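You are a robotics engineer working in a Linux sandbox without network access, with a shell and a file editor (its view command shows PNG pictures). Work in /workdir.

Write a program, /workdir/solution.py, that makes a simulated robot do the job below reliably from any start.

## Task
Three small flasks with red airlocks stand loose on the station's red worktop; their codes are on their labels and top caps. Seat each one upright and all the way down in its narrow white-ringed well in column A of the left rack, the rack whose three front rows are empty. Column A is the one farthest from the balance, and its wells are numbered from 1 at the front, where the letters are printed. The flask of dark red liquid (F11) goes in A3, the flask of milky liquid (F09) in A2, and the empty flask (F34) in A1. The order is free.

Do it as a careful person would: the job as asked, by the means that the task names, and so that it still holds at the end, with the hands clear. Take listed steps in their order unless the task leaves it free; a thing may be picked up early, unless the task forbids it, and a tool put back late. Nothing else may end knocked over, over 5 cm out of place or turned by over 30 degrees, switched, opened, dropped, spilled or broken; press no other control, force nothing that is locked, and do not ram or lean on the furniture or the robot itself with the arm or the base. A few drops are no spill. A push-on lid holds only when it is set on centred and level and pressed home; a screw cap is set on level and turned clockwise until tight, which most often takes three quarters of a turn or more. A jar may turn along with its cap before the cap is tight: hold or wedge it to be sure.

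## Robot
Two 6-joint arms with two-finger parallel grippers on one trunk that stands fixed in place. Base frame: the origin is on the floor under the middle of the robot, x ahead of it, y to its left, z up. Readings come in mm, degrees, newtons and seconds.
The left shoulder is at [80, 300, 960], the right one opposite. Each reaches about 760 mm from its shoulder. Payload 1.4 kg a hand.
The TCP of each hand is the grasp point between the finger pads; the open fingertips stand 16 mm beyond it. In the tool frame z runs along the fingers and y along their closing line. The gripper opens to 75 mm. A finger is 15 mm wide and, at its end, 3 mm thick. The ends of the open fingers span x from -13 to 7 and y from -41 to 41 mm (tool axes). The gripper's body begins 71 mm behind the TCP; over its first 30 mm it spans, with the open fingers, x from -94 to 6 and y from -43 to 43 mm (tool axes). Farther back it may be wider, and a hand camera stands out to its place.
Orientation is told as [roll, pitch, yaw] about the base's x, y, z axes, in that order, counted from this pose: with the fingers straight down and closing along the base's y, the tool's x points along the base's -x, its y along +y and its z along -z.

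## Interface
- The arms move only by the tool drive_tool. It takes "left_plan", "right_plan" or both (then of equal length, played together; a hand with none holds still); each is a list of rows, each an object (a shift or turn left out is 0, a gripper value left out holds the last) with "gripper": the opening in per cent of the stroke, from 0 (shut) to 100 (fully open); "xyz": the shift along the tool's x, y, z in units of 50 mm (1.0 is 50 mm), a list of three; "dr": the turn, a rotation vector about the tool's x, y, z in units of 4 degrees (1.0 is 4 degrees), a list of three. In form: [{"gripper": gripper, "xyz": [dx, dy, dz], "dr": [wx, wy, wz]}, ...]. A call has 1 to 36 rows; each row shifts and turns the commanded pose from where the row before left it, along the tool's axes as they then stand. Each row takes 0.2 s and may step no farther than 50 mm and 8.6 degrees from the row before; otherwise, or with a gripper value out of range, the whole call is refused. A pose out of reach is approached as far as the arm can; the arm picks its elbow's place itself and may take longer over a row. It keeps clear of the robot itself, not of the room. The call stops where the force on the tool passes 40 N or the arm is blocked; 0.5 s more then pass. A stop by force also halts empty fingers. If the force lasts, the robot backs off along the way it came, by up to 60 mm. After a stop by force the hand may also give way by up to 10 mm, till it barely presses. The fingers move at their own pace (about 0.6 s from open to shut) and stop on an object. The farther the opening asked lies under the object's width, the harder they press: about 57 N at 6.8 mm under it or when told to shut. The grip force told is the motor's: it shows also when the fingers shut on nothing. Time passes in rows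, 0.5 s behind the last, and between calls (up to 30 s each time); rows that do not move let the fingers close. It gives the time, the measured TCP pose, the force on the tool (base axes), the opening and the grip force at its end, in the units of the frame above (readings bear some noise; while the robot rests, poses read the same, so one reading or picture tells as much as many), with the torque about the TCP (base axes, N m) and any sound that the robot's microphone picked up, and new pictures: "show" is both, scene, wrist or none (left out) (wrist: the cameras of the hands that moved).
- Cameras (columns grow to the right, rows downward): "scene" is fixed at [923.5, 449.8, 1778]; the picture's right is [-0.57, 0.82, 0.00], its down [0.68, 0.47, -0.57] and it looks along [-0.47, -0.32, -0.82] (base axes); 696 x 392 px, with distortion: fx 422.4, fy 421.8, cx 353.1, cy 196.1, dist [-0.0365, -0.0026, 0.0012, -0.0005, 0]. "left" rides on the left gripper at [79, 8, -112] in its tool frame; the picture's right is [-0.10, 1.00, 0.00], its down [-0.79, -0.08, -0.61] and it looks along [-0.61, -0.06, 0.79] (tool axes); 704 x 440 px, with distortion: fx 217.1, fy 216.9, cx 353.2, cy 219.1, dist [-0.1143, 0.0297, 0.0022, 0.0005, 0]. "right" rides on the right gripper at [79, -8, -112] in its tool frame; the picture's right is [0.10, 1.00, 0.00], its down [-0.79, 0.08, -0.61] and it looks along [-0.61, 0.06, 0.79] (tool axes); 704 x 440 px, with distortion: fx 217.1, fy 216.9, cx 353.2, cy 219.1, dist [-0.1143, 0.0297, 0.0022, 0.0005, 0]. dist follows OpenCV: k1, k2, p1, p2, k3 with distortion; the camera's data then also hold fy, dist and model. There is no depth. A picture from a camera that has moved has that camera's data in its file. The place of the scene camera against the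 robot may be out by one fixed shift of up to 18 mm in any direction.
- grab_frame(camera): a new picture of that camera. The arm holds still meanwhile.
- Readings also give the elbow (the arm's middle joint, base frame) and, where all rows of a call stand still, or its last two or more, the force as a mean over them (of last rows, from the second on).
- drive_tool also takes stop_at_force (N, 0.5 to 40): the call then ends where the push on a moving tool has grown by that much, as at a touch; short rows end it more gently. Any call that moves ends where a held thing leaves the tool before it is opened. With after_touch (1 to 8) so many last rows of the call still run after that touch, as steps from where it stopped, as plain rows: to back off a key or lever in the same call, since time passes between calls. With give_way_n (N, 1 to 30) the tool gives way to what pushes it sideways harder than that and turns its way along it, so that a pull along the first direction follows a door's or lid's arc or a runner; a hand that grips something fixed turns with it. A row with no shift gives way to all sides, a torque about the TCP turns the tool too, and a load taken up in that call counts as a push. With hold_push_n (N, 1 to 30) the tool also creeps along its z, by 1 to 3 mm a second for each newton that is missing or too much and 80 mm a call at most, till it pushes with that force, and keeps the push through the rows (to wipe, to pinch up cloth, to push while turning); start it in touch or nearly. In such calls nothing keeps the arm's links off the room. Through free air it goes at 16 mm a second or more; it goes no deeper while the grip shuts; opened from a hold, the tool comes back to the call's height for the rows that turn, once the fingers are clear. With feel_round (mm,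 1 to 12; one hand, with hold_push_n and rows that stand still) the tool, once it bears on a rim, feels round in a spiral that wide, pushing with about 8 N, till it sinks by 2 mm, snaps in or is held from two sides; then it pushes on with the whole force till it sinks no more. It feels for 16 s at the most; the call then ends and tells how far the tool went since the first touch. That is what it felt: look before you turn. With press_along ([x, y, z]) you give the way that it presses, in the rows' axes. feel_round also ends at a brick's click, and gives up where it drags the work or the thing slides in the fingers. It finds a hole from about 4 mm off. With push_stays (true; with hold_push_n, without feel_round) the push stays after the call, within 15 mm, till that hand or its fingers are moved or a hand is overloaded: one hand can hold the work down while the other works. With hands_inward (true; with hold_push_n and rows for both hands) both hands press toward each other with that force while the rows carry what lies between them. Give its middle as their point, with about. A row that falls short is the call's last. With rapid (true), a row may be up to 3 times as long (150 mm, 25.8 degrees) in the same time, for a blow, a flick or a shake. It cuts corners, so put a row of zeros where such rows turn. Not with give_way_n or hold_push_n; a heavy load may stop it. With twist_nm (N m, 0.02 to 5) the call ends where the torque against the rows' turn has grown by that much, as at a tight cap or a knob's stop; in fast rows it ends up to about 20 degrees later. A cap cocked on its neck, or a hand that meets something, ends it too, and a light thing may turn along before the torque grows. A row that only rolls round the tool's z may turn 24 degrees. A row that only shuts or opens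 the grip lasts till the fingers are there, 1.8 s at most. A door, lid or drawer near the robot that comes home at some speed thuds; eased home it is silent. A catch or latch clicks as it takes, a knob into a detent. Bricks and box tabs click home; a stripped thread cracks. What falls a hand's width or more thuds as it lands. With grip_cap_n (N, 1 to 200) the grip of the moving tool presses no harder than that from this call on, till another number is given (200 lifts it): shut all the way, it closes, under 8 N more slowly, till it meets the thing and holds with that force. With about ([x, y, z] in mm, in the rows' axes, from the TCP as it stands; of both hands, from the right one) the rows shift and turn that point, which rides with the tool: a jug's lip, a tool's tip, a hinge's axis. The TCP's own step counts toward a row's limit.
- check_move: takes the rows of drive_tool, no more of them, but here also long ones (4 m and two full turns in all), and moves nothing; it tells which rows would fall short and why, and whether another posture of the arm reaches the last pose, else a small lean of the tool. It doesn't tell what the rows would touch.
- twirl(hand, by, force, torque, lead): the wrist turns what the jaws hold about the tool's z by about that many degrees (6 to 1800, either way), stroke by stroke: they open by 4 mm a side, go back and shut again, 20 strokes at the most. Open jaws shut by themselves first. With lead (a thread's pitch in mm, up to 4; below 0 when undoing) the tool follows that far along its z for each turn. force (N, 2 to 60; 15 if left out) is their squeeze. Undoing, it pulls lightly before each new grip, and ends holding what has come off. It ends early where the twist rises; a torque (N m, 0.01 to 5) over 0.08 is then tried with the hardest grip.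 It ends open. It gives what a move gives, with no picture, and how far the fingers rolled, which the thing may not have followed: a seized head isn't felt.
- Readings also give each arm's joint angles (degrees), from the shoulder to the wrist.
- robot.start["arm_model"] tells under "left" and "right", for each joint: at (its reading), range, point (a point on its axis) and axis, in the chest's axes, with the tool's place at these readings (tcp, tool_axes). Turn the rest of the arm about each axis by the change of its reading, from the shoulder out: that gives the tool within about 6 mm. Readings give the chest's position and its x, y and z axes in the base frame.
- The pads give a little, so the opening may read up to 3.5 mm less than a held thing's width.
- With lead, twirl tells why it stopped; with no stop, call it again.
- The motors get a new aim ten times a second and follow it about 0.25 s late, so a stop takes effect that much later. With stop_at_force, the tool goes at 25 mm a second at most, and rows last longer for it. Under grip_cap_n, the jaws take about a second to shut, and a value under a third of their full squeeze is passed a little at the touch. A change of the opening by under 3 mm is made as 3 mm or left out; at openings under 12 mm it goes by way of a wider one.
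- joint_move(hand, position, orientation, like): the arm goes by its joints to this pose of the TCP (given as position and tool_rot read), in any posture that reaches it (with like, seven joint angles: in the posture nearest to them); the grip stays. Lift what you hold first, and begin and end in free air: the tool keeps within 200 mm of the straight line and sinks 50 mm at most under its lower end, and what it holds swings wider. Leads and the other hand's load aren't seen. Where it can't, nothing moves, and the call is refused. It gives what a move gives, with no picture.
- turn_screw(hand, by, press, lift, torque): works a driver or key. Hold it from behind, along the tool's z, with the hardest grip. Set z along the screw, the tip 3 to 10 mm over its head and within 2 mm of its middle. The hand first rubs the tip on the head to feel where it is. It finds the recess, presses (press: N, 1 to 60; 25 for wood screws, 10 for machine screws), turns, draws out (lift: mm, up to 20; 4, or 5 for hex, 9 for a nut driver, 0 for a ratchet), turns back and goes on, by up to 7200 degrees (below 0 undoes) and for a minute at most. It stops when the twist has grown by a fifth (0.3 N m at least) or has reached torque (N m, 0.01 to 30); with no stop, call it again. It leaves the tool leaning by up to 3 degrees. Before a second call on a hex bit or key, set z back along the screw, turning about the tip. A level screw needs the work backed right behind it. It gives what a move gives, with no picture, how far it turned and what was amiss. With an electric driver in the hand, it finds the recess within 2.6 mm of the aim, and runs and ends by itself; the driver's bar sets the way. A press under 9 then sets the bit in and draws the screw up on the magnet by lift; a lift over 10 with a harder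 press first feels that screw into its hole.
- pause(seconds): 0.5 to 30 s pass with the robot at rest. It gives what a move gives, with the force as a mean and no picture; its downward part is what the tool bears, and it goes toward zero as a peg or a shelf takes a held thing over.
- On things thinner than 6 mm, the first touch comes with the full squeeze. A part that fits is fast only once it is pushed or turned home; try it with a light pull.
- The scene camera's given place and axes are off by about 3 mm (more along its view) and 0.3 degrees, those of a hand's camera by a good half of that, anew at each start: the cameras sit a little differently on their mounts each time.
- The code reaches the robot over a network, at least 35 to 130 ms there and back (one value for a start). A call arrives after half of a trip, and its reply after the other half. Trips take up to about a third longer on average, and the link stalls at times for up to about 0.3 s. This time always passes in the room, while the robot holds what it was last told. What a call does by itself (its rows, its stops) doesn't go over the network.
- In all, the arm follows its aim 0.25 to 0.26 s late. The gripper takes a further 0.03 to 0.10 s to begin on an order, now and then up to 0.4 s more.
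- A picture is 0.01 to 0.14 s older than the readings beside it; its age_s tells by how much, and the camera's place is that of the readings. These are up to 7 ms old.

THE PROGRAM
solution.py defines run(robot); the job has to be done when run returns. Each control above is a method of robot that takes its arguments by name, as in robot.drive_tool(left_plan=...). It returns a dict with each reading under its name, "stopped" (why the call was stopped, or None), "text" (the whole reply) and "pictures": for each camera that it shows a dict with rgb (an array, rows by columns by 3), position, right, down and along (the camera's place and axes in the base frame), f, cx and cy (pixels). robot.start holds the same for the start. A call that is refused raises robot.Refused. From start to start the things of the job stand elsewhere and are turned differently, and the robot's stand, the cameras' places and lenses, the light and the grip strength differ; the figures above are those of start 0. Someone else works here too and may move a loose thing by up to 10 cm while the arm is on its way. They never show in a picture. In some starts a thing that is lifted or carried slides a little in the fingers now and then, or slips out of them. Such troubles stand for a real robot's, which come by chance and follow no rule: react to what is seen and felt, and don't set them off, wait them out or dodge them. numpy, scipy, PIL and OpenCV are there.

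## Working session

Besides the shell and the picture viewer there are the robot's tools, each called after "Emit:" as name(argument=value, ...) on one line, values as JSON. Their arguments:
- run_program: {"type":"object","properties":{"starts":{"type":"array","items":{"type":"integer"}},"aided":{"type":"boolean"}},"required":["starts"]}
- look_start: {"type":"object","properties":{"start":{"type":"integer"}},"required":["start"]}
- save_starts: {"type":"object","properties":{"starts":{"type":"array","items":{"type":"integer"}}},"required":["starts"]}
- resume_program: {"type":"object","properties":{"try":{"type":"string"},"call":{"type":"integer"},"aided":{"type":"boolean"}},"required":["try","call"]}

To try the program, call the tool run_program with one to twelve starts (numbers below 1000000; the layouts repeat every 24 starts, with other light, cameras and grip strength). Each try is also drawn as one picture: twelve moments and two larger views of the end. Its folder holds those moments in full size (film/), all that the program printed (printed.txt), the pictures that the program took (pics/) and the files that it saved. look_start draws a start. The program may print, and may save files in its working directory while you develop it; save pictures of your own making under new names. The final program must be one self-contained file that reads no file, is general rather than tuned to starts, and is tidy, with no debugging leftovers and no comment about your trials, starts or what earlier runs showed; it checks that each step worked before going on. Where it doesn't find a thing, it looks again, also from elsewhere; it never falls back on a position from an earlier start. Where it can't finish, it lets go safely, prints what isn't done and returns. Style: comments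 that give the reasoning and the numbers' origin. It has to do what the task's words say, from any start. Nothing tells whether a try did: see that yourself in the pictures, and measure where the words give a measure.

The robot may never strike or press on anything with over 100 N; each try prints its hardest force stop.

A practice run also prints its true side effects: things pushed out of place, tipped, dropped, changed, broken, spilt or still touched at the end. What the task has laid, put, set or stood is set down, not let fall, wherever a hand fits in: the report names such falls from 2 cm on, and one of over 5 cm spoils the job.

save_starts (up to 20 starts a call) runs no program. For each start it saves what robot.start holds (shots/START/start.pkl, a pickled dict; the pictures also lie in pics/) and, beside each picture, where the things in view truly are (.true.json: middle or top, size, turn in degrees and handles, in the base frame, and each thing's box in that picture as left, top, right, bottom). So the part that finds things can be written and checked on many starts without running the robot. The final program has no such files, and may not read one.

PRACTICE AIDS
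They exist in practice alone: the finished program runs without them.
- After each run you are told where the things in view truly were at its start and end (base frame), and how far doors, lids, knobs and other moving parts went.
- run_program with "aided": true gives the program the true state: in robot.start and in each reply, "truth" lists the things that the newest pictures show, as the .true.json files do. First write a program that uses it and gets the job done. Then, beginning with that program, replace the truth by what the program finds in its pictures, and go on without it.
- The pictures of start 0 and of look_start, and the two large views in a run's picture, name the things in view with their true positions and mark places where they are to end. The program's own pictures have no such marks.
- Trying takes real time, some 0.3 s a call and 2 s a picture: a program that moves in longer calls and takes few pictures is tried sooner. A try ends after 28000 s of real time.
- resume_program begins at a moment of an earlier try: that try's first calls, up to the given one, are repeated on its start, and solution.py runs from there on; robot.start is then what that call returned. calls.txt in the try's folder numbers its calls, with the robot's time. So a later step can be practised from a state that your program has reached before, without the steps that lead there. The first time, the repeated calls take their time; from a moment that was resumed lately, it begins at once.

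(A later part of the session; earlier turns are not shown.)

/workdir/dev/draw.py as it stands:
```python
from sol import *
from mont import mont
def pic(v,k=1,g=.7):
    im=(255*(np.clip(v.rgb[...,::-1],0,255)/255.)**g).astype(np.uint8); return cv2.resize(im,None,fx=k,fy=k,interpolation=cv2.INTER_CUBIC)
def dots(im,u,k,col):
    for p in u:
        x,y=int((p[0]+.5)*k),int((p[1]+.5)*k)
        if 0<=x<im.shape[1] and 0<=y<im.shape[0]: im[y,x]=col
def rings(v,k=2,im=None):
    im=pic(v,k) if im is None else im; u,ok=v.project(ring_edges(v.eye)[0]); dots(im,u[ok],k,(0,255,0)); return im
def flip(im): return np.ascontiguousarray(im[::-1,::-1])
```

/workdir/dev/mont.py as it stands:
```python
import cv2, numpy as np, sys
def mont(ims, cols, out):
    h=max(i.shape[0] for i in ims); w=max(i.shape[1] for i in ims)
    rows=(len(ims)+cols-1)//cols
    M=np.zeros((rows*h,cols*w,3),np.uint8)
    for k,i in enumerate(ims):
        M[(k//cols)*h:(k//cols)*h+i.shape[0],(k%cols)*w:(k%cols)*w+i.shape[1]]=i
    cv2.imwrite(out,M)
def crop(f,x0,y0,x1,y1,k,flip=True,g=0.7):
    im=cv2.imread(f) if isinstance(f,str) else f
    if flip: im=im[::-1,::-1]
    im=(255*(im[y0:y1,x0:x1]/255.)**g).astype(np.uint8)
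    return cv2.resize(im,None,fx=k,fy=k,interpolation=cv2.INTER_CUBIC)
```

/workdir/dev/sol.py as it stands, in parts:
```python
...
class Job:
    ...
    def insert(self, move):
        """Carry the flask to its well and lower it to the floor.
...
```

```bash
cd /workdir; cat dev/parts/6_job.py; cat dev/hook.py; cat dev/mk.py; cat dev/d.sh
```

```text
# -------------------------------------------------------------------------------------- the job

# Posts, as Arm.post takes them, high enough to pass over any flask.
PARK = (260, 0, 1200, 48)
RACK_POSTS = {"left": [PARK, (400, 0, 1200, 40), (300, 20, 1200, 45, -15), (400, -20, 1200, 40, 20)],
              "right": [(490, 38, 1210, 30), (520, 25, 1190, 26), (440, 45, 1220, 33, -10)]}
CLEAR_Z = 1180.0                # from this height on, the whole hand is over the caps

# What body_colour gives for each flask, and how much that varies with the light.
COLOURS = {"F11": (-0.55, 0.35), "F09": (0.52, 0.75), "F34": (0.5, 0.49)}
COLOUR_SPREAD = np.array([0.2, 0.06])
CAPS = {"F11": (16.1, 206.5, 228.0), "F09": (16.1, 211.5, 233.0), "F34": (16.1, 205.5, 227.0)}
WEIGHTS = {"F11": 3.3, "F09": 3.3, "F34": 1.7}      # newtons, from the arm's sag
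ENTRY = 22.0                    # a foot is aimed this far into a well; on the plate it then bears 4 N
DETOUR = 6.0                    # the cost of handling a flask once more
SPARE_SPOTS = grid((-280, -340), (-130, 60), 50, TABLE_Z)   # well inside the worktop's edges


def seat(code):
    return well(ROWS[code]) + WELL_FLOOR_Z * Z


class Job:
    def __init__(self, robot):
        self.left, self.right = Arm(robot, "left"), Arm(robot, "right")
        self.arm = self.left    # the arm at work; the other one is parked
        self.loose = {}         # the feet of the flasks on the worktop, by code
        self.seated = {}        # and of those in their wells
        self.held = None        # the code of the flask in the hand
        self.in_hand = None     # and its pose in the tool's frame

    def feet(self, but=None):
        return [foot for code, foot in {**self.loose, **self.seated}.items() if code != but]

    # Getting about

    def start(self):
        """Raise both hands, which start beside the worktop, over the flasks; find the rack."""
        for arm in (self.right, self.left):
            arm.move(shifted(arm.stance, 110 * Z))
            outward = arm.stance[:2] - ARM_ORIGIN[arm.side][:2]
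            arm.move(arm.post(PARK[0], np.degrees(np.arctan2(outward[1], outward[0])), *PARK[2:]))
        self.left.calibrate(RACK_POSTS["left"])
        # The calibration has to be best where the arm reaches out over column A.
        toward = carry(np.linalg.inv(self.left.calibration.frame), well(2)[None])[0]
        for reach, height, pitch in ((430, 1170, 40), (530, 1145, 30)):
            self.travel(self.left.post(reach, np.degrees(np.arctan2(toward[1], toward[0])), height, pitch))
            self.left.look()
        across = np.subtract(ARM_ORIGIN["right"], ARM_ORIGIN["left"])
        self.right.calibration = Calibration(self.left.calibration.frame @ rigid(across))

    def travel(self, goal):
        balls = np.r_[hand_balls(SHUT), flask_balls(self.in_hand)] if self.held else hand_balls(OPEN)
        self.arm.move(*plan_route(self.arm, goal, balls, self.feet(self.held), bool(self.held)))
        self.arm.rest()

    def use(self, arm):
        if arm is not self.arm:
            self.travel(self.arm.post(*PARK))
            self.arm = arm
            if not arm.calibration.sightings:
                arm.calibrate(RACK_POSTS[arm.side])

    # Finding and choosing

    def survey(self):
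        """Find and name the flasks that are still loose, looking from new places until it is sure."""
        def misfit(code, foot, colour):
            moved = code in self.loose and np.linalg.norm(foot - self.loose[code]) > 25
            return 3 * moved + (0 if colour is None else np.linalg.norm((colour - COLOURS[code]) / COLOUR_SPREAD))

        def others(foot):
            return [other for other in feet if other is not foot] + list(self.seated.values())

        self.use(self.left)
        codes = [code for code in ROWS if code not in self.seated]
        tops, body = (COLLAR[1], CAP[2]), (-10, COLLAR[2])
        feet = unsure = list(self.loose.values())
        views, unnamed = [], []
        for _ in range(12):
            wishes = [(3, grid(*WORKTOP, 45, TABLE_Z), tops, [])] * (len(feet) < len(codes))
            wishes += [(1, foot[None], tops, others(foot)) for foot in unsure]
            wishes += [(1, foot[None], body, others(foot)) for foot in unnamed]
            self.travel(plan_look(self.left, wishes, views, self.feet()))
            views.append(self.left.look())
            found = [(foot, matches) for foot, matches in spot_flasks(views, grid(*WORKTOP, 4, TABLE_Z), len(codes))
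                     if (matches ** 2).sum() > 0.16]        # clutter gives 0.12 at most
            feet = [foot for foot, _ in found]
            # One view alone leaves a flask's distance open by a centimetre.
            unsure = [foot for foot, matches in found if (matches > 0.3).sum() < 2 and len(views) < 6]
            colours = [body_colour(views, foot, others(foot)) for foot in feet]
            ranking = sorted((sum(map(misfit, names, feet, colours)), names)
                             for names in itertools.permutations(codes))
            named = len(codes) == 1 or ranking[1][0] - ranking[0][0] > 2.5
            unnamed = [] if named else [foot for foot, colour in zip(feet, colours) if colour is None] or feet
            if len(feet) == len(codes) and named and not unsure:
                self.loose = dict(zip(ranking[0][1], feet))
                return
        raise Trouble("not all loose flasks are seen")

    def spare_spots(self, code):
        return [spot for spot in SPARE_SPOTS
                if all(np.linalg.norm(spot - foot) > 130 for foot in self.feet(code))]

    def plan(self, code):
        """The next flask to move so that this one gets into its well, and the move.

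        If it is too far for the left arm or hemmed in, it or its neighbour is first stood elsewhere.
        """
        def seating(loose):
            others = [foot for other, foot in {**loose, **self.seated}.items() if other != code]
            return plan_move(self.left, loose[code], seat(code), others)

        move = seating(self.loose)
        best = move.cost, code, move
        for arm, moved in [(self.right, code)] + [(self.left, other) for other in self.loose]:
            for spot in self.spare_spots(moved):
                if best[0] < DETOUR + 2:
                    break
                cost = DETOUR + np.linalg.norm(spot - self.loose[moved]) / 300 + seating({**self.loose, moved: spot}).cost
                if cost < best[0]:
                    move = plan_move(arm, self.loose[moved], spot, self.feet(moved))
                    best = min(best, (cost + move.cost, moved, move), key=lambda option: option[0])
        return best[1:] if best[0] < IMPOSSIBLE else (code, None)

    # Taking and holding

    def take(self, code, grasp):
        """Come down on a flask's collar, looking three times on the way, and lift the flask."""
        def stance(share):
            return shifted(np.r_[self.loose[code] + GRIP_HEIGHT * Z, grasp[3:]], share * HOVER)

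        def measure(view, foot, reach, parts):
            pose, hue = measure_flask(view, rigid(foot) @ spin(Z, grasp[3]), reach, parts)
            if hue < 0.15:
                raise Trouble(f"{code} is not where it was")
            self.loose[code] = pose[:3, 3]

        arm, foot = self.arm, self.loose[code]
        self.travel(stance(1))
        view = arm.look()
        (foot, match), = spot_flasks([view], grid(foot[:2] - 24, foot[:2] + 24, 2, foot[2]), 1)
        if match[0] < 0.25:
            raise Trouble(f"{code} is not where it was")
        measure(view, foot, (16, 4, 2), (CAPS[code], COLLAR))
        arm.move(stance(0.5), step=15)
        arm.rest()
        measure(arm.look(), self.loose[code], (8, 6, 3), (CAPS[code], COLLAR))
        for patience in (1, 1, 1.3, 1.6):
            arm.move(stance(0), step=12)
            arm.rest()
            measure(arm.look(), self.loose[code], (5, 6, 4), (COLLAR,))
            miss = (arm.pose[:3, 3] - stance(0)[:3]) @ spin(Z, grasp[3])[:3, :3]
            if np.abs(miss).max() < 3.5 * patience:
                break
            arm.move(stance(0.3), step=12)
        else:
            raise Trouble(f"the hand does not settle at {code}")
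        arm.grip(0)
        # The fingers bring the flask to their middle and set it square to their closing line.
        collar = carry(np.linalg.inv(arm.pose), self.loose[code][None] + GRIP_HEIGHT * Z)[0]
        self.in_hand = rigid(collar * [1, 0, 1]) @ spin(Y, -90 - stance_of(arm.pose)[4]) @ rigid(-GRIP_HEIGHT * Z)
        self.held = code
        self.check_hold()
        arm.move(shifted(arm.stance, LIFT * Z), step=8, load=WEIGHTS[code])
        self.check_hold()

    def check_hold(self):
        """See that the flask is still held by its collar, and follow it if it has slid."""
        view = self.arm.look()
        if abs(self.arm.width - SHUT) > 3:
            raise Trouble(f"the fingers are not on the collar of {self.held}")
        pose, hue = measure_flask(view, view.tool @ self.in_hand, (0, 2, 12), (COLLAR,))
        if hue > 0.15:
            self.in_hand = np.linalg.inv(view.tool) @ pose

    def holding(self, foot, heading):
        """The stance that holds the flask upright with its foot here."""
        return stance_of(rigid(foot) @ spin(Z, heading) @ np.linalg.inv(self.in_hand))

    @property
    def foot(self):
        return (self.arm.pose @ self.in_hand)[:3, 3]

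    # Putting

    def enter(self, mouth, heading):
        """Lower the foot into the mouth of a well; tells whether it went in."""
        self.arm.move(self.holding(mouth + 8 * Z, heading), self.holding(mouth - ENTRY * Z, heading), step=7)
        for radius in (3, 5):       # a foot that has caught on the ring's chamfer is stirred in
            if not PLATE_Z - ENTRY / 2 < self.foot[2] < PLATE_Z - 1:
                break
            circle = radius * level(heading + np.arange(180, 541, 45.0)) - ENTRY * Z
            self.arm.move(*[self.holding(mouth + offset, heading) for offset in circle], step=3)
        return self.foot[2] < PLATE_Z - ENTRY / 2

    def lower(self, foot, heading):
        """Lower the flask to stand here and hand its weight over; tells whether it is all down."""
        self.arm.move(self.holding(foot - 4 * Z, heading), step=7)
        self.arm.move(self.arm.stance, load=0.0)
        self.check_hold()
        return self.foot[2] < foot[2] + 6

    def insert(self, move):
        """Carry the flask to its well and lower it to the floor.

        A foot that is pressed on the rim slides away from the arm, so it is aimed a little short.
        """
        ahead, aside = level(move.heading), level(move.heading + 90)
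        mouth = np.r_[move.goal[:2], PLATE_Z]
        self.travel(self.holding(mouth - 3 * ahead + CARRY_GAP * Z, move.heading))
        for back, left in ((3, 0), (8, 0), (5, 6), (5, -6), (-3, 0), (14, 0), (3, 0)):
            self.check_hold()
            spot = mouth - back * ahead + left * aside
            if self.enter(spot, move.heading):
                break
            self.arm.move(self.holding(spot + CARRY_GAP * Z, move.heading), step=10)
            self.arm.rest()
        else:
            raise Trouble(f"{self.held} does not go into its well")
        # Its side port may come down on a neighbour's; a turn takes it past.
        if not any(self.lower(move.goal - 2 * ahead, move.heading + turn) for turn in (0, 15, -15)):
            raise Trouble(f"{self.held} sticks in its well")

    def set_down(self, move):
        self.travel(self.holding(move.goal + LIFT * Z, move.heading))
        self.check_hold()
        self.lower(move.goal, move.heading)

    def release(self, move):
        """Let go and draw back; gives where the flask's foot is then seen."""
        code, self.held, self.in_hand = self.held, None, None
        self.arm.grip(AJAR)
        self.arm.move(shifted(self.arm.stance, move.retreat), step=12)
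        self.arm.grip(OPEN)
        self.arm.rest()
        pose, hue = measure_flask(self.arm.look(), rigid(move.goal) @ spin(Z, move.heading),
                                  (6, 6, 12), (CAPS[code], COLLAR))
        if hue < 0.15:
            raise Trouble(f"{code} does not stand where it was put")
        return pose[:3, 3]

    # The whole

    def step(self, code):
        """One move toward seating this flask; tells whether more are called for."""
        self.survey()
        moved, move = self.plan(code)
        if move is None:
            print(f"{code} or its well is out of reach")
            return False
        self.use(move.arm)
        self.take(moved, move.grasp)
        if move.goal[2] == TABLE_Z:
            self.set_down(move)
            self.loose[moved] = self.release(move)
            return True
        self.insert(move)
        foot = self.release(move)
        self.seated[code] = move.goal
        del self.loose[code]
        return False

    def recover(self):
        if self.held:
            self.arm.look()
            raise SystemError("held")
        self.arm.move(shifted(self.arm.stance, HOVER * max(CLEAR_Z - self.arm.stance[2], 0) / HOVER[2]), step=12)

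    def run(self):
        self.start()
        # From the back to the front, so that no seated flask is in the way of the next one.
        for code in sorted(ROWS, key=ROWS.get, reverse=True):
            for _ in range(6):
                try:
                    if not self.step(code):
                        break
                except Trouble as trouble:
                    print(trouble)
                    self.recover()
        self.travel(self.arm.post(*PARK))


def run(robot):
    try:
        Job(robot).run()
    except Trouble as trouble:
        print(trouble)


# ======================= dev hook
import pickle, traceback, sys as _sys
np.set_printoptions(precision=1,suppress=True,linewidth=200)
_run=run; _LOG=[]; _J=[]; _OUT=open('dbg.txt','w')
def dbg(*a): print(*a,file=_OUT,flush=True)
def _where():
    f=_sys._getframe(1); out=[]
    while f:
        if isinstance(f.f_locals.get('self'),Job) and not f.f_code.co_name.startswith('_') : out.append(f'{f.f_code.co_name}')
        f=f.f_back
    return '/'.join(out[::-1][1:])
_B=[None]; _SEEN=[]; _IH=[]
def _truth(r):
    t=r.get('truth')
    if not t: return []
    t=t['things'] if isinstance(t,dict) else t
    if _B[0] is None and _J[0].left.calibration.sightings:
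        a=(rigid(ARM_ORIGIN['left'])@np.linalg.inv(_J[0].left.calibration.origin))[:3,3]
        o,h=min([((692.,238.),0.),((568.6,339.2),45.),((533.2,303.8),45.)],key=lambda c:np.linalg.norm(a[:2]-c[0]))
        if 'truth' in _J[0].left.robot.start:
            w=[np.array(e['top']) for e in _J[0].left.robot.start['truth'] if e['name']=='left rack well A1']
            if w: o,h=min([((692.,238.),0.),((568.6,339.2),45.),((533.2,303.8),45.)],key=lambda c:np.linalg.norm(w[0][:2]-c[0]))
        _B[0]=np.linalg.inv(rigid([*o,0])@spin(Z,h))
    if _B[0] is None: return []
    P=lambda n:[(carry(_B[0],np.array([e['centre']],float))[0],e) for e in t if e['name']==n]
    out=[]
    for a,e in P('airlock'):
        fl=[x for x in P('small fermentation flask') if np.linalg.norm(x[0]-a)<125 and abs(x[1]['yaw']-e['yaw'])<8]
        if not fl: continue
        c,f=min(fl,key=lambda x:np.linalg.norm(x[0]-a)); y=np.radians(f['yaw'])
        c=c+11*(_B[0][:3,:3]@[-np.sin(y),np.cos(y),0])
        caps=[x[0] for x in P('vent cap') if np.linalg.norm(x[0]-a)<45]
        ax=unit((caps[0] if caps else a)-c); out.append((c-79.5*ax,ax,f['tilt']))
    return out
_send=Arm.send
def send(self,rows,show='none'):
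    try: _send(self,rows,show)
    except Trouble as t: dbg('      STOP',t); raise
    finally:
        J=_J[0]; r=self.reply; ih=None if J.in_hand is None else J.in_hand.copy()
        _LOG.append(dict(tag=_where(),side=self.side,r=r,aim=self.aim.copy(),q=self.joints,trim=self.trim.copy(),cmd=self.command.copy(),load=self.load,ih=ih,pose=self.pose,values=self.calibration.values.copy(),origin=self.calibration.origin,n=len(rows)))
        pt=ih[:3,3] if ih is not None else np.zeros(3); h=self.stance[3]; H=spin(Z,h)[:3,:3].T
        txt=f"{len(_LOG):3d} {self.side[0]} t{r['time_s']:.0f} {_where()} n{len(rows)} at {carry(self.pose,pt[None])[0]} h{h:.0f} p{stance_of(self.pose)[4]:.1f} miss {H@((self.pose-self.calibration.pose(self.aim,self.load))[:3]@np.r_[pt,1])} lag {np.linalg.norm((self.command-forward(self.joints))[:3,3]):.0f} e {self.joints-self.aim} trim {self.trim} w{self.width}"
        if r.get('stopped'): txt+=' STOP '+str(r['stopped'])
        if 'sound' in r.get('text','') or 'heard' in r.get('text',''): txt+=' SOUND '+str([l for l in r['text'].split('\n') if 'sound' in l or 'heard' in l])
        dbg(txt)
        if show!='none':
            T=_truth(r); _LOG[-1]['true']=T
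            if ih is None:
                _IH.clear()
                for f,_,tl in T:
                    if f[0]<-60 and all(np.linalg.norm(f-g)>8 for g in _SEEN):
                        if len(_SEEN)>=3: print('NEW place call',len(_LOG),f.round(),'tilt',tl,'hand',self.pose[:3,3].round())
                        _SEEN.append(f)
            if ih is not None and T:
                F=self.pose@ih; f,ax,tl=min(T,key=lambda x:np.linalg.norm(x[0]-F[:3,3]))
                c=carry(np.linalg.inv(self.pose@rigid(axes=ih[:3,:3])),(f+GRIP_HEIGHT*ax)[None])[0]
                if _IH and _IH[0]==J.held and abs(c[2]-_IH[1][2])>3.5: print('SLIDE call',len(_LOG),_IH[1].round(),c.round(),'tilt',tl)
                _IH[:]=J.held,c
                dbg('      TRUE-model: foot',H@(f-F[:3,3]),'collar',H@(f+GRIP_HEIGHT*ax-F[:3,3]-GRIP_HEIGHT*F[:3,2]),'tilt',np.degrees(H@ax)[:2],'foot at',f,'IH',carry(np.linalg.inv(self.pose),(f+GRIP_HEIGHT*ax)[None])[0])
            elif T: dbg('      TRUE',*[f for f,_,_ in T if f[0]<230])
Arm.send=send
_sr=sight_rack
def sight_rack(view,doubt):
    t=view.tool.copy(); res=_sr(view,doubt)
    if not _sys._getframe(1).f_code.co_name.startswith('find'):
        dbg('      rack',None if res is None else f'n{res[2]} innov {between(t,res[0])} sd {np.sqrt(np.diag(res[1]))}')
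    return res
def _wrap(name,fmt):
    g=globals()[name]
    def w(*a,**k):
        res=g(*a,**k); dbg('     ',name,fmt(res,*a,**k)); return res
    globals()[name]=w
_wrap('measure_flask',lambda r,v,p,*a,**k:f'{r[0][:3,3]} change {between(p@rigid(GRIP_HEIGHT*Z),r[0]@rigid(GRIP_HEIGHT*Z))} share {r[1]:.2f}')
_wrap('spot_flasks',lambda r,*a:[(f.round().tolist(),(100*m).round().tolist()) for f,m in r])
_wrap('body_colour',lambda r,*a:None if r is None else r.round(2).tolist())
_wrap('plan_route',lambda r,*a,**k:[x.round().tolist() for x in r])
_wrap('plan_look',lambda r,*a:r.round().tolist())
_plan=Job.plan
def plan(self,code):
    r=_plan(self,code); m=r[1]; dbg('      PLAN',r[0],m and (round(m.cost,1),m.arm.side,m.grasp.round().tolist(),m.goal.tolist(),round(m.heading))); return r
Job.plan=plan
_init=Job.__init__
def __init__(self,robot): _J.append(self); _init(self,robot)
Job.__init__=__init__
def run(robot):
    try: _run(robot)
    except Exception: traceback.print_exc(); dbg(traceback.format_exc())
    finally: pickle.dump(_LOG,open('log.pkl','wb'))
import glob,sys
src=''.join(open(f).read() for f in sorted(glob.glob('/workdir/dev/parts/*.py')))
open('/workdir/dev/sol.py','w').write(src)
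if len(sys.argv)>1:
    open('/workdir/solution.py','w').write(src+''.join(open('/workdir/dev/'+a).read() for a in sys.argv[1:] if a!='final'))
#!/bin/bash
# d.sh run from to : compact debug view
awk -v a=$2 -v b=$3 '/^ *[0-9]+ [lr] t/{n=$1} n>=a&&n<=b' /workdir/runs/$1/dbg.txt | grep -v plan_route | sed -e 's/  */ /g' -e 's/\[ /[/g' -e 's/ \]/]/g' -e 's/ trim \[[^]]*\]//' -e 's/ sd \[[^]]*\]//' | cut -c1-${4:-200}
```

```bash
cd /workdir; ls runs | tail -30; ls runs/020_start1010; cat runs/020_start1010/printed.txt; dev/d.sh 020_start1010 94 125 230
```

```text
016_start4
016_start5
016_start6
016_start7
016_start8
016_start9
017_start13
017_start21
017_start4
017_start6
018_start10
018_start11
018_start12
018_start14
018_start15
018_start16
018_start17
018_start18
019_start1000
019_start1001
019_start1002
019_start1003
019_start1004
019_start1005
020_start1006
020_start1008
020_start1009
020_start1010
020_start1011
020_start1012
calls.txt
dbg.txt
film
film.png
log.pkl
pics
printed.txt
solution.py
F34 does not go into its well
Traceback (most recent call last):
  File "solution.py", line 1131, in run
    if not self.step(code):
           ~~~~~~~~~^^^^^^
  File "solution.py", line 1113, in step
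    self.insert(move)
    ~~~~~~~~~~~^^^^^^
  File "solution.py", line 1075, in insert
    raise Trouble(f"{self.held} does not go into its well")
<run_path>.Trouble: F34 does not go into its well

During handling of the above exception, another exception occurred:

Traceback (most recent call last):
  File "solution.py", line 1232, in run
    try: _run(robot)
         ~~~~^^^^^^^
  File "solution.py", line 1141, in run
    Job(robot).run()
    ~~~~~~~~~~~~~~^^
  File "solution.py", line 1135, in run
    self.recover()
    ~~~~~~~~~~~~^^
  File "solution.py", line 1122, in recover
    raise SystemError("held")
SystemError: held
 94 l t143 step/take/travel n7 at [-283.1 105.4 1117.7] h-75 p39.7 miss [-1.7 0.9 0.2] lag 3 e [0.5 -0.6 0.3 -0. 0.6 0.5] w74.9
 95 l t144 step/take/travel n1 at [-283.5 105.5 1117.4] h-75 p39.7 miss [-1.9 0.6 -0.1] lag 3 e [0.3 -0.6 0.4 -0. 0.4 0.3] w74.9
 96 l t145 step/take n1 at [-283.5 105.5 1117.4] h-75 p39.7 miss [-1.9 0.6 -0.1] lag 3 e [0.3 -0.6 0.4 -0. 0.4 0.3] w74.9
 rack n249 innov [-0.2 1.4 0.5 0.1 -0.3 -0.2]
 spot_flasks [([-276.0, 66.0, 860.0], [45.0])]
 measure_flask [-273.9 62. 859.3] change [4.4 1. -0.7 0. 0. 0.] share 0.26
 97 l t146 step/take n5 at [-279.5 84.3 1066.8] h-75 p39.6 miss [-0.4 0.3 2.5] lag 1 e [-0.3 -0.2 -0.3 0.2 -0.7 -0.4] w74.9
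 98 l t147 step/take n1 at [-279.8 83.3 1065.7] h-75 p39.9 miss [0.4 -0.2 1.4] lag 1 e [-0.1 0.1 -0.3 0.1 -0.2 -0.3] w74.9
 99 l t148 step/take n1 at [-279.8 83.3 1065.7] h-75 p39.9 miss [0.4 -0.2 1.4] lag 1 e [-0.1 0.1 -0.3 0.1 -0.2 -0.3] w74.9
100 l t149 step/take n1 at [-279.8 83.3 1065.7] h-75 p39.9 miss [0.4 -0.2 1.4] lag 1 e [-0.1 0.1 -0.3 0.1 -0.2 -0.3] w74.9
 rack n206 innov [-0.5 0.7 0.2 -0.1 -0.1 -0.1]
 measure_flask [-274.2 61.9 859.6] change [0. -0.3 0.3 0. 0. 0.] share 0.29
101 l t151 step/take n6 at [-274.6 60.7 1011.6] h-75 p40.2 miss [1.1 -0.7 -0.5] lag 3 e [-0. 0.4 -0.1 -0.1 0.1 -0.1] w74.9
102 l t152 step/take n1 at [-274.6 60.6 1012.1] h-75 p40.2 miss [1.2 -0.8 -0.] lag 1 e [-0.1 0.4 -0.3 -0. 0.1 -0.] w74.9
103 l t152 step/take n1 at [-274.7 60.5 1012.] h-75 p40.1 miss [1.3 -0.9 -0.1] lag 1 e [-0.1 0.4 -0.2 -0.1 0. -0.] w74.9
 rack None
 measure_flask [-274.1 62.9 860.6] change [-0.9 0.3 1. 0. 0. 0.] share 0.34
104 l t154 step/take n2 at [-274.8 58.4 1014.1] h-75 p39.4 miss [3.3 -1.5 2.] lag 2 e [-0.2 0.3 -0.2 -0.8 -0. -0.] w43.2
105 l t154 step/take/check_hold n1 at [-276.1 62.4 860.6] h-75 p39.4 miss [4.9 -1.7 1.9] lag 2 e [-0.2 0.3 -0.2 -0.8 -0. -0.] w43.2
 rack None
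 measure_flask [-275.1 62.6 863.6] change [0. 1. 3. 0. -0. 0.] share 0.21
106 l t157 step/take n7 at [-272.6 67.1 901.8] h-75 p40.0 miss [1.2 1.9 0.1] lag 13 e [-0. 0.3 -0.2 -0.1 -0.5 -0.] w43.2
107 l t157 step/take/check_hold n1 at [-272.5 67.1 901.9] h-75 p40.0 miss [1.3 2. 0.2] lag 13 e [0. 0.3 -0.2 -0.1 -0.4 0.] w43.2
 rack n213 innov [-0.5 -0.5 -1.3 0.1 0. -0.3]
 measure_flask [-272.2 67.3 902.9] change [0. 0.4 1. 0. -0. -0.] share 0.22
108 l t162 step/insert/travel n15 at [0.7 1.4 976.6] h-44 p39.0 miss [2.6 1.5 2.1] lag 15 e [0.3 0.1 -0.4 -0.1 0.4 0.4] w43.2
109 l t162 step/insert/travel n1 at [0.3 1.3 976.9] h-44 p39.0 miss [2.4 1.2 2.4] lag 12 e [0.2 0.1 -0.5 -0.1 0.3 0.4] w43.2
110 l t163 step/insert/check_hold n1 at [0.4 1.2 976.9] h-44 p39.0 miss [2.5 1.2 2.4] lag 12 e [0.2 0.1 -0.5 -0.1 0.3 0.4] w43.2
 rack None
 measure_flask [0.4 1.2 975.6] change [-0. 0. -1.3 -0. -0. -0.] share 0.24
111 l t165 step/insert/enter n8 at [7.5 -7.4 947.2] h-44 p35.7 miss [13.6 -0.1 19.7] lag 6 e [-0.1 -1.3 -0.8 -1.7 -0.3 -0.2] w43.2
112 l t168 step/insert/enter n9 at [8.6 -8.3 947.3] h-44 p35.3 miss [18. 0.1 19.8] lag 10 e [-0.1 -0.8 -1. -2.3 -0.3 -0.2] w43.2
113 l t171 step/insert/enter n12 at [8.5 -8.2 947.] h-44 p35.1 miss [19.9 0. 19.6] lag 11 e [0.2 -0.7 -1. -2.6 0. -0.4] w43.2
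114 l t172 step/insert n6 at [-2.5 2.1 974.7] h-44 p39.4 miss [-0.2 -0.2 0.2] lag 12 e [0. -0. -0. 0.1 0.1 -0.1] w43.2
115 l t173 step/insert n1 at [-0.9 1.6 975.1] h-44 p39.2 miss [1.3 0.5 0.7] lag 13 e [0.2 0. -0.1 -0.1 0.1 -0.1] w43.2
116 l t174 step/insert/check_hold n1 at [-1. 1.5 975.2] h-44 p39.2 miss [1.3 0.4 0.8] lag 13 e [0.1 0.1 -0.1 -0.1 0.1 -0.1] w43.2
 rack None
 measure_flask [-1. 1.5 976.5] change [-0. 0. 1.3 0. -0. -0.] share 0.23
117 l t176 step/insert/enter n8 at [7.4 -7.7 949.] h-44 p34.7 miss [18.7 -0.4 21.6] lag 8 e [-0. -1.4 -0.4 -2.9 -0.1 -0.1] w43.0
118 l t178 step/insert n6 at [-5.8 6. 974.7] h-44 p39.1 miss [-0.2 0.3 0.2] lag 12 e [0. -0.5 0.8 -0.5 -0.1 -0.1] w43.0
119 l t179 step/insert n1 at [-5.8 5.7 976.6] h-44 p39.2 miss [-0. 0.1 2.2] lag 12 e [0. -0.1 -0.2 0.2 -0.1 -0.1] w43.0
120 l t180 step/insert n1 at [-5.6 5.5 976.6] h-44 p39.1 miss [0.2 0.1 2.1] lag 12 e [0. -0.2 -0.1 -0. -0.1 -0.1] w43.0
121 l t180 step/insert/check_hold n1 at [-5.6 5.5 976.7] h-44 p39.1 miss [0.2 0.1 2.2] lag 12 e [0. -0.2 -0.1 0. -0.1 -0.1] w43.0
 rack None
 measure_flask [-5.6 5.5 977.4] change [-0. -0. 0.7 -0. 0. -0.] share 0.23
122 l t183 step/insert/enter n8 at [13.6 -5.4 948.8] h-44 p35.2 miss [18.5 -0.4 21.3] lag 8 e [-0.1 -0.8 -1.3 -2.1 0.1 0.1] w43.0
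123 l t184 step/insert n6 at [-0.7 7.5 973.1] h-44 p39.6 miss [-0.7 -1.1 -1.3] lag 12 e [-0.2 -0. 0.2 -0.1 -0.1 0.] w43.0
124 l t185 step/insert n1 at [0.5 7.2 974.] h-44 p39.4 miss [0.4 -0.5 -0.5] lag 13 e [-0.1 -0. 0.2 -0.2 0. 0.1] w43.0
125 l t186 step/insert/check_hold n1 at [0.5 7.2 974.1] h-44 p39.4 miss [0.4 -0.5 -0.4] lag 13 e [-0.1 -0. 0.1 -0.2 0. 0.1] w43.0
 rack n231 innov [-0.1 -0.3 0.8 0.1 -0.1 0.]
 measure_flask [0.4 6.9 974.3] change [-0. -0.3 0.3 0. 0. 0.] share 0.23
```

```bash
cd /workdir; cat dev/showlog.py; cat dev/t12.py
```

```text
import sys,pickle,cv2,numpy as np
sys.path.insert(0,'dev')
from mont import *
L=pickle.load(open(sys.argv[1],'rb')); ims=[]
idx=[int(a) for a in sys.argv[3:]]
k=0
for i,e in enumerate(L):
    for cam,p in e['r'].get('pictures',{}).items():
        if cam=='scene': continue
        if e['tag']=='start': continue
        if not idx or k in idx:
            im=np.ascontiguousarray(p['rgb'][::-1,::-1,::-1]); im=(255*(im/255.)**.8).astype(np.uint8)
            cv2.putText(im,f'{k} {i} {cam} {e["tag"]}',(5,15),0,.5,(0,255,255),1); ims.append(im)
        k+=1
mont(ims,2,sys.argv[2])
import pickle,sys
from sol import *
from draw import *
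np.set_printoptions(precision=1,suppress=True,linewidth=200)
def view(e):
    r=e['r']; sd=e['side']
    rp=rigid(r[sd+'_position'],Rotation.from_euler('xyz',r[sd+'_tool_rot'],degrees=True).as_matrix())@spin(Y,180.)
    v=View(r['pictures'][sd],rp); v.tool=e['pose']; return v
if __name__=='__main__':
    ims=[]
    for a in sys.argv[2:]:
        run,idx=a.split(':'); L=pickle.load(open(f'../runs/{run}/log.pkl','rb'))
        for i in idx.split(','):
            e=L[int(i)-1]; v=view(e); im=pic(v,4,.6)
            if e['ih'] is not None:
                F=v.tool@e['ih']; eye=carry(np.linalg.inv(F),v.eye[None])[0]
                for part in (COLLAR,):
                    u,ok=v.project(carry(F,drum_edges(eye,*part)[0]))
                    for p in u: cv2.circle(im,(int((p[0]+.5)*4),int((p[1]+.5)*4)),1,(0,255,0),-1)
            im=flip(im)[4*130:4*300,4*290:4*410].copy(); cv2.putText(im,f'{run[-6:]} {i}',(5,15),0,.5,(0,255,255),1); ims.append(im)
    mont(ims,3,sys.argv[1])
```

```bash
cd /workdir; cat > dev/crop.py <<'EOF'
"""crop.py out.png run:i,j,... : zoomed crops of the held flask"""
import pickle,sys,cv2,numpy as np
sys.path.insert(0,'/workdir/dev')
from mont import mont
ims=[]
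for a in sys.argv[2:]:
    run,idx=a.split(':'); L=pickle.load(open(f'/workdir/runs/{run}/log.pkl','rb'))
    for i in idx.split(','):
        e=L[int(i)-1]; p=e['r']['pictures'][e['side']]
        im=np.ascontiguousarray(p['rgb'][::-1,::-1,::-1]); im=(255*(im/255.)**.7).astype(np.uint8)
        im=cv2.resize(im[100:440,250:450],None,fx=2.2,fy=2.2,interpolation=cv2.INTER_CUBIC)
        cv2.putText(im,f'{run[-6:]} {i}',(5,15),0,.5,(0,255,255),1); ims.append(im)
mont(ims,4,sys.argv[1])
EOF
python dev/crop.py dev/a.png 020_start1010:103,105,107,110,116,121,125; cat dev/mont.py; grep -n "check_hold" runs/020_start1010/dbg.txt | cut -c1-150
```

```text
import cv2, numpy as np, sys
def mont(ims, cols, out):
    h=max(i.shape[0] for i in ims); w=max(i.shape[1] for i in ims)
    rows=(len(ims)+cols-1)//cols
    M=np.zeros((rows*h,cols*w,3),np.uint8)
    for k,i in enumerate(ims):
        M[(k//cols)*h:(k//cols)*h+i.shape[0],(k%cols)*w:(k%cols)*w+i.shape[1]]=i
    cv2.imwrite(out,M)
def crop(f,x0,y0,x1,y1,k,flip=True,g=0.7):
    im=cv2.imread(f) if isinstance(f,str) else f
    if flip: im=im[::-1,::-1]
    im=(255*(im[y0:y1,x0:x1]/255.)**g).astype(np.uint8)
    return cv2.resize(im,None,fx=k,fy=k,interpolation=cv2.INTER_CUBIC)
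71: 38 l t54 step/take/check_hold n1 at [-232.7 -262.1  860.9] h-119 p24.7 miss [ 0.3 -0.9  2.5] lag 3 e [ 0.1 -0.4  0.3 -0.2  0.4 -0.1] trim [-0.2  0
75: 40 l t57 step/take/check_hold n1 at [-227.8 -266.5  898.9] h-119 p24.8 miss [1.6 4.2 0.5] lag 29 e [ 0.   0.3 -0.3 -0.5 -0.4 -0. ] trim [-0.2  0.2
82: 44 l t66 step/insert/check_hold n1 at [176.6  -1.8 976.1] h-33 p24.3 miss [ 2.8 -2.3  1.6] lag 38 e [-0.1  0.4 -0.7 -0.   0.1 -0.3] trim [-0.2  0.
88: 48 l t73 step/insert/<genexpr>/lower/check_hold n1 at [179.1  -0.4 892.3] h-33 p24.0 miss [3.2 0.3 3.4] lag 7 e [-0.1 -0.1 -0.2 -0.4 -0.3 -0. ] tr
136: 71 l t106 step/take/check_hold n1 at [-281.4 -142.1  860. ] h-72 p34.8 miss [ 1.2 -2.1  0.5] lag 1 e [-0.3  0.1 -0.  -0.2 -0.3 -0.3] trim [ 0.  -
140: 73 l t109 step/take/check_hold n1 at [-277.2 -141.2  897.9] h-72 p35.0 miss [ 1.6  1.5 -1.6] lag 40 e [ 0.3  0.2  0.1 -0.4  0.4  0.4] trim [ 0.  
147: 77 l t116 step/insert/check_hold n1 at [ 91.6  -1.  976.2] h-38 p33.8 miss [5.7 0.8 1.8] lag 32 e [ 0.1 -0.   0.3 -1.2  0.2  0.4] trim [ 0.  -0.1
153: 81 l t123 step/insert/<genexpr>/lower/check_hold n1 at [ 90.9  -1.5 892.7] h-38 p33.9 miss [4.5 0.  3.8] lag 9 e [ 0.1 -0.  -0.3 -0.6  0.  -0.1] 
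200:105 l t154 step/take/check_hold n1 at [-276.1   62.4  860.6] h-75 p39.4 miss [ 4.9 -1.7  1.9] lag 2 e [-0.2  0.3 -0.2 -0.8 -0.  -0. ] trim [-0.1  
204:107 l t157 step/take/check_hold n1 at [-272.5   67.1  901.9] h-75 p40.0 miss [1.3 2.  0.2] lag 13 e [ 0.   0.3 -0.2 -0.1 -0.4  0. ] trim [-0.1  0.
210:110 l t163 step/insert/check_hold n1 at [  0.4   1.2 976.9] h-44 p39.0 miss [2.5 1.2 2.4] lag 12 e [ 0.2  0.1 -0.5 -0.1  0.3  0.4] trim [-0.2  0.3
218:116 l t174 step/insert/check_hold n1 at [ -1.    1.5 975.2] h-44 p39.2 miss [1.3 0.4 0.8] lag 13 e [ 0.1  0.1 -0.1 -0.1  0.1 -0.1] trim [-0.3  0.3
225:121 l t180 step/insert/check_hold n1 at [ -5.6   5.5 976.7] h-44 p39.1 miss [0.2 0.1 2.2] lag 12 e [ 0.  -0.2 -0.1  0.  -0.1 -0.1] trim [-0.3  0.4
231:125 l t186 step/insert/check_hold n1 at [  0.5   7.2 974.1] h-44 p39.4 miss [ 0.4 -0.5 -0.4] lag 13 e [-0.1 -0.   0.1 -0.2  0.   0.1] trim [-0.3  
237:129 l t192 step/insert/check_hold n1 at [ -7.1  -1.  973.7] h-44 p39.3 miss [ 0.6  0.3 -0.8] lag 14 e [-0.  -0.1  0.3 -0.3 -0.2 -0.1] trim [-0.2  
243:133 l t198 step/insert/check_hold n1 at [  1.8  -1.5 976.5] h-44 p39.3 miss [-0.6  0.2  2. ] lag 12 e [ 0.1 -0.1 -0.3  0.3  0.3  0. ] trim [-0.3  
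250:138 l t204 step/insert/check_hold n1 at [ -9.5   8.4 975.2] h-44 p39.2 miss [ 1.3 -0.6  0.7] lag 12 e [-0.1 -0.  -0.  -0.2 -0.   0.1] trim [-0.2  
```

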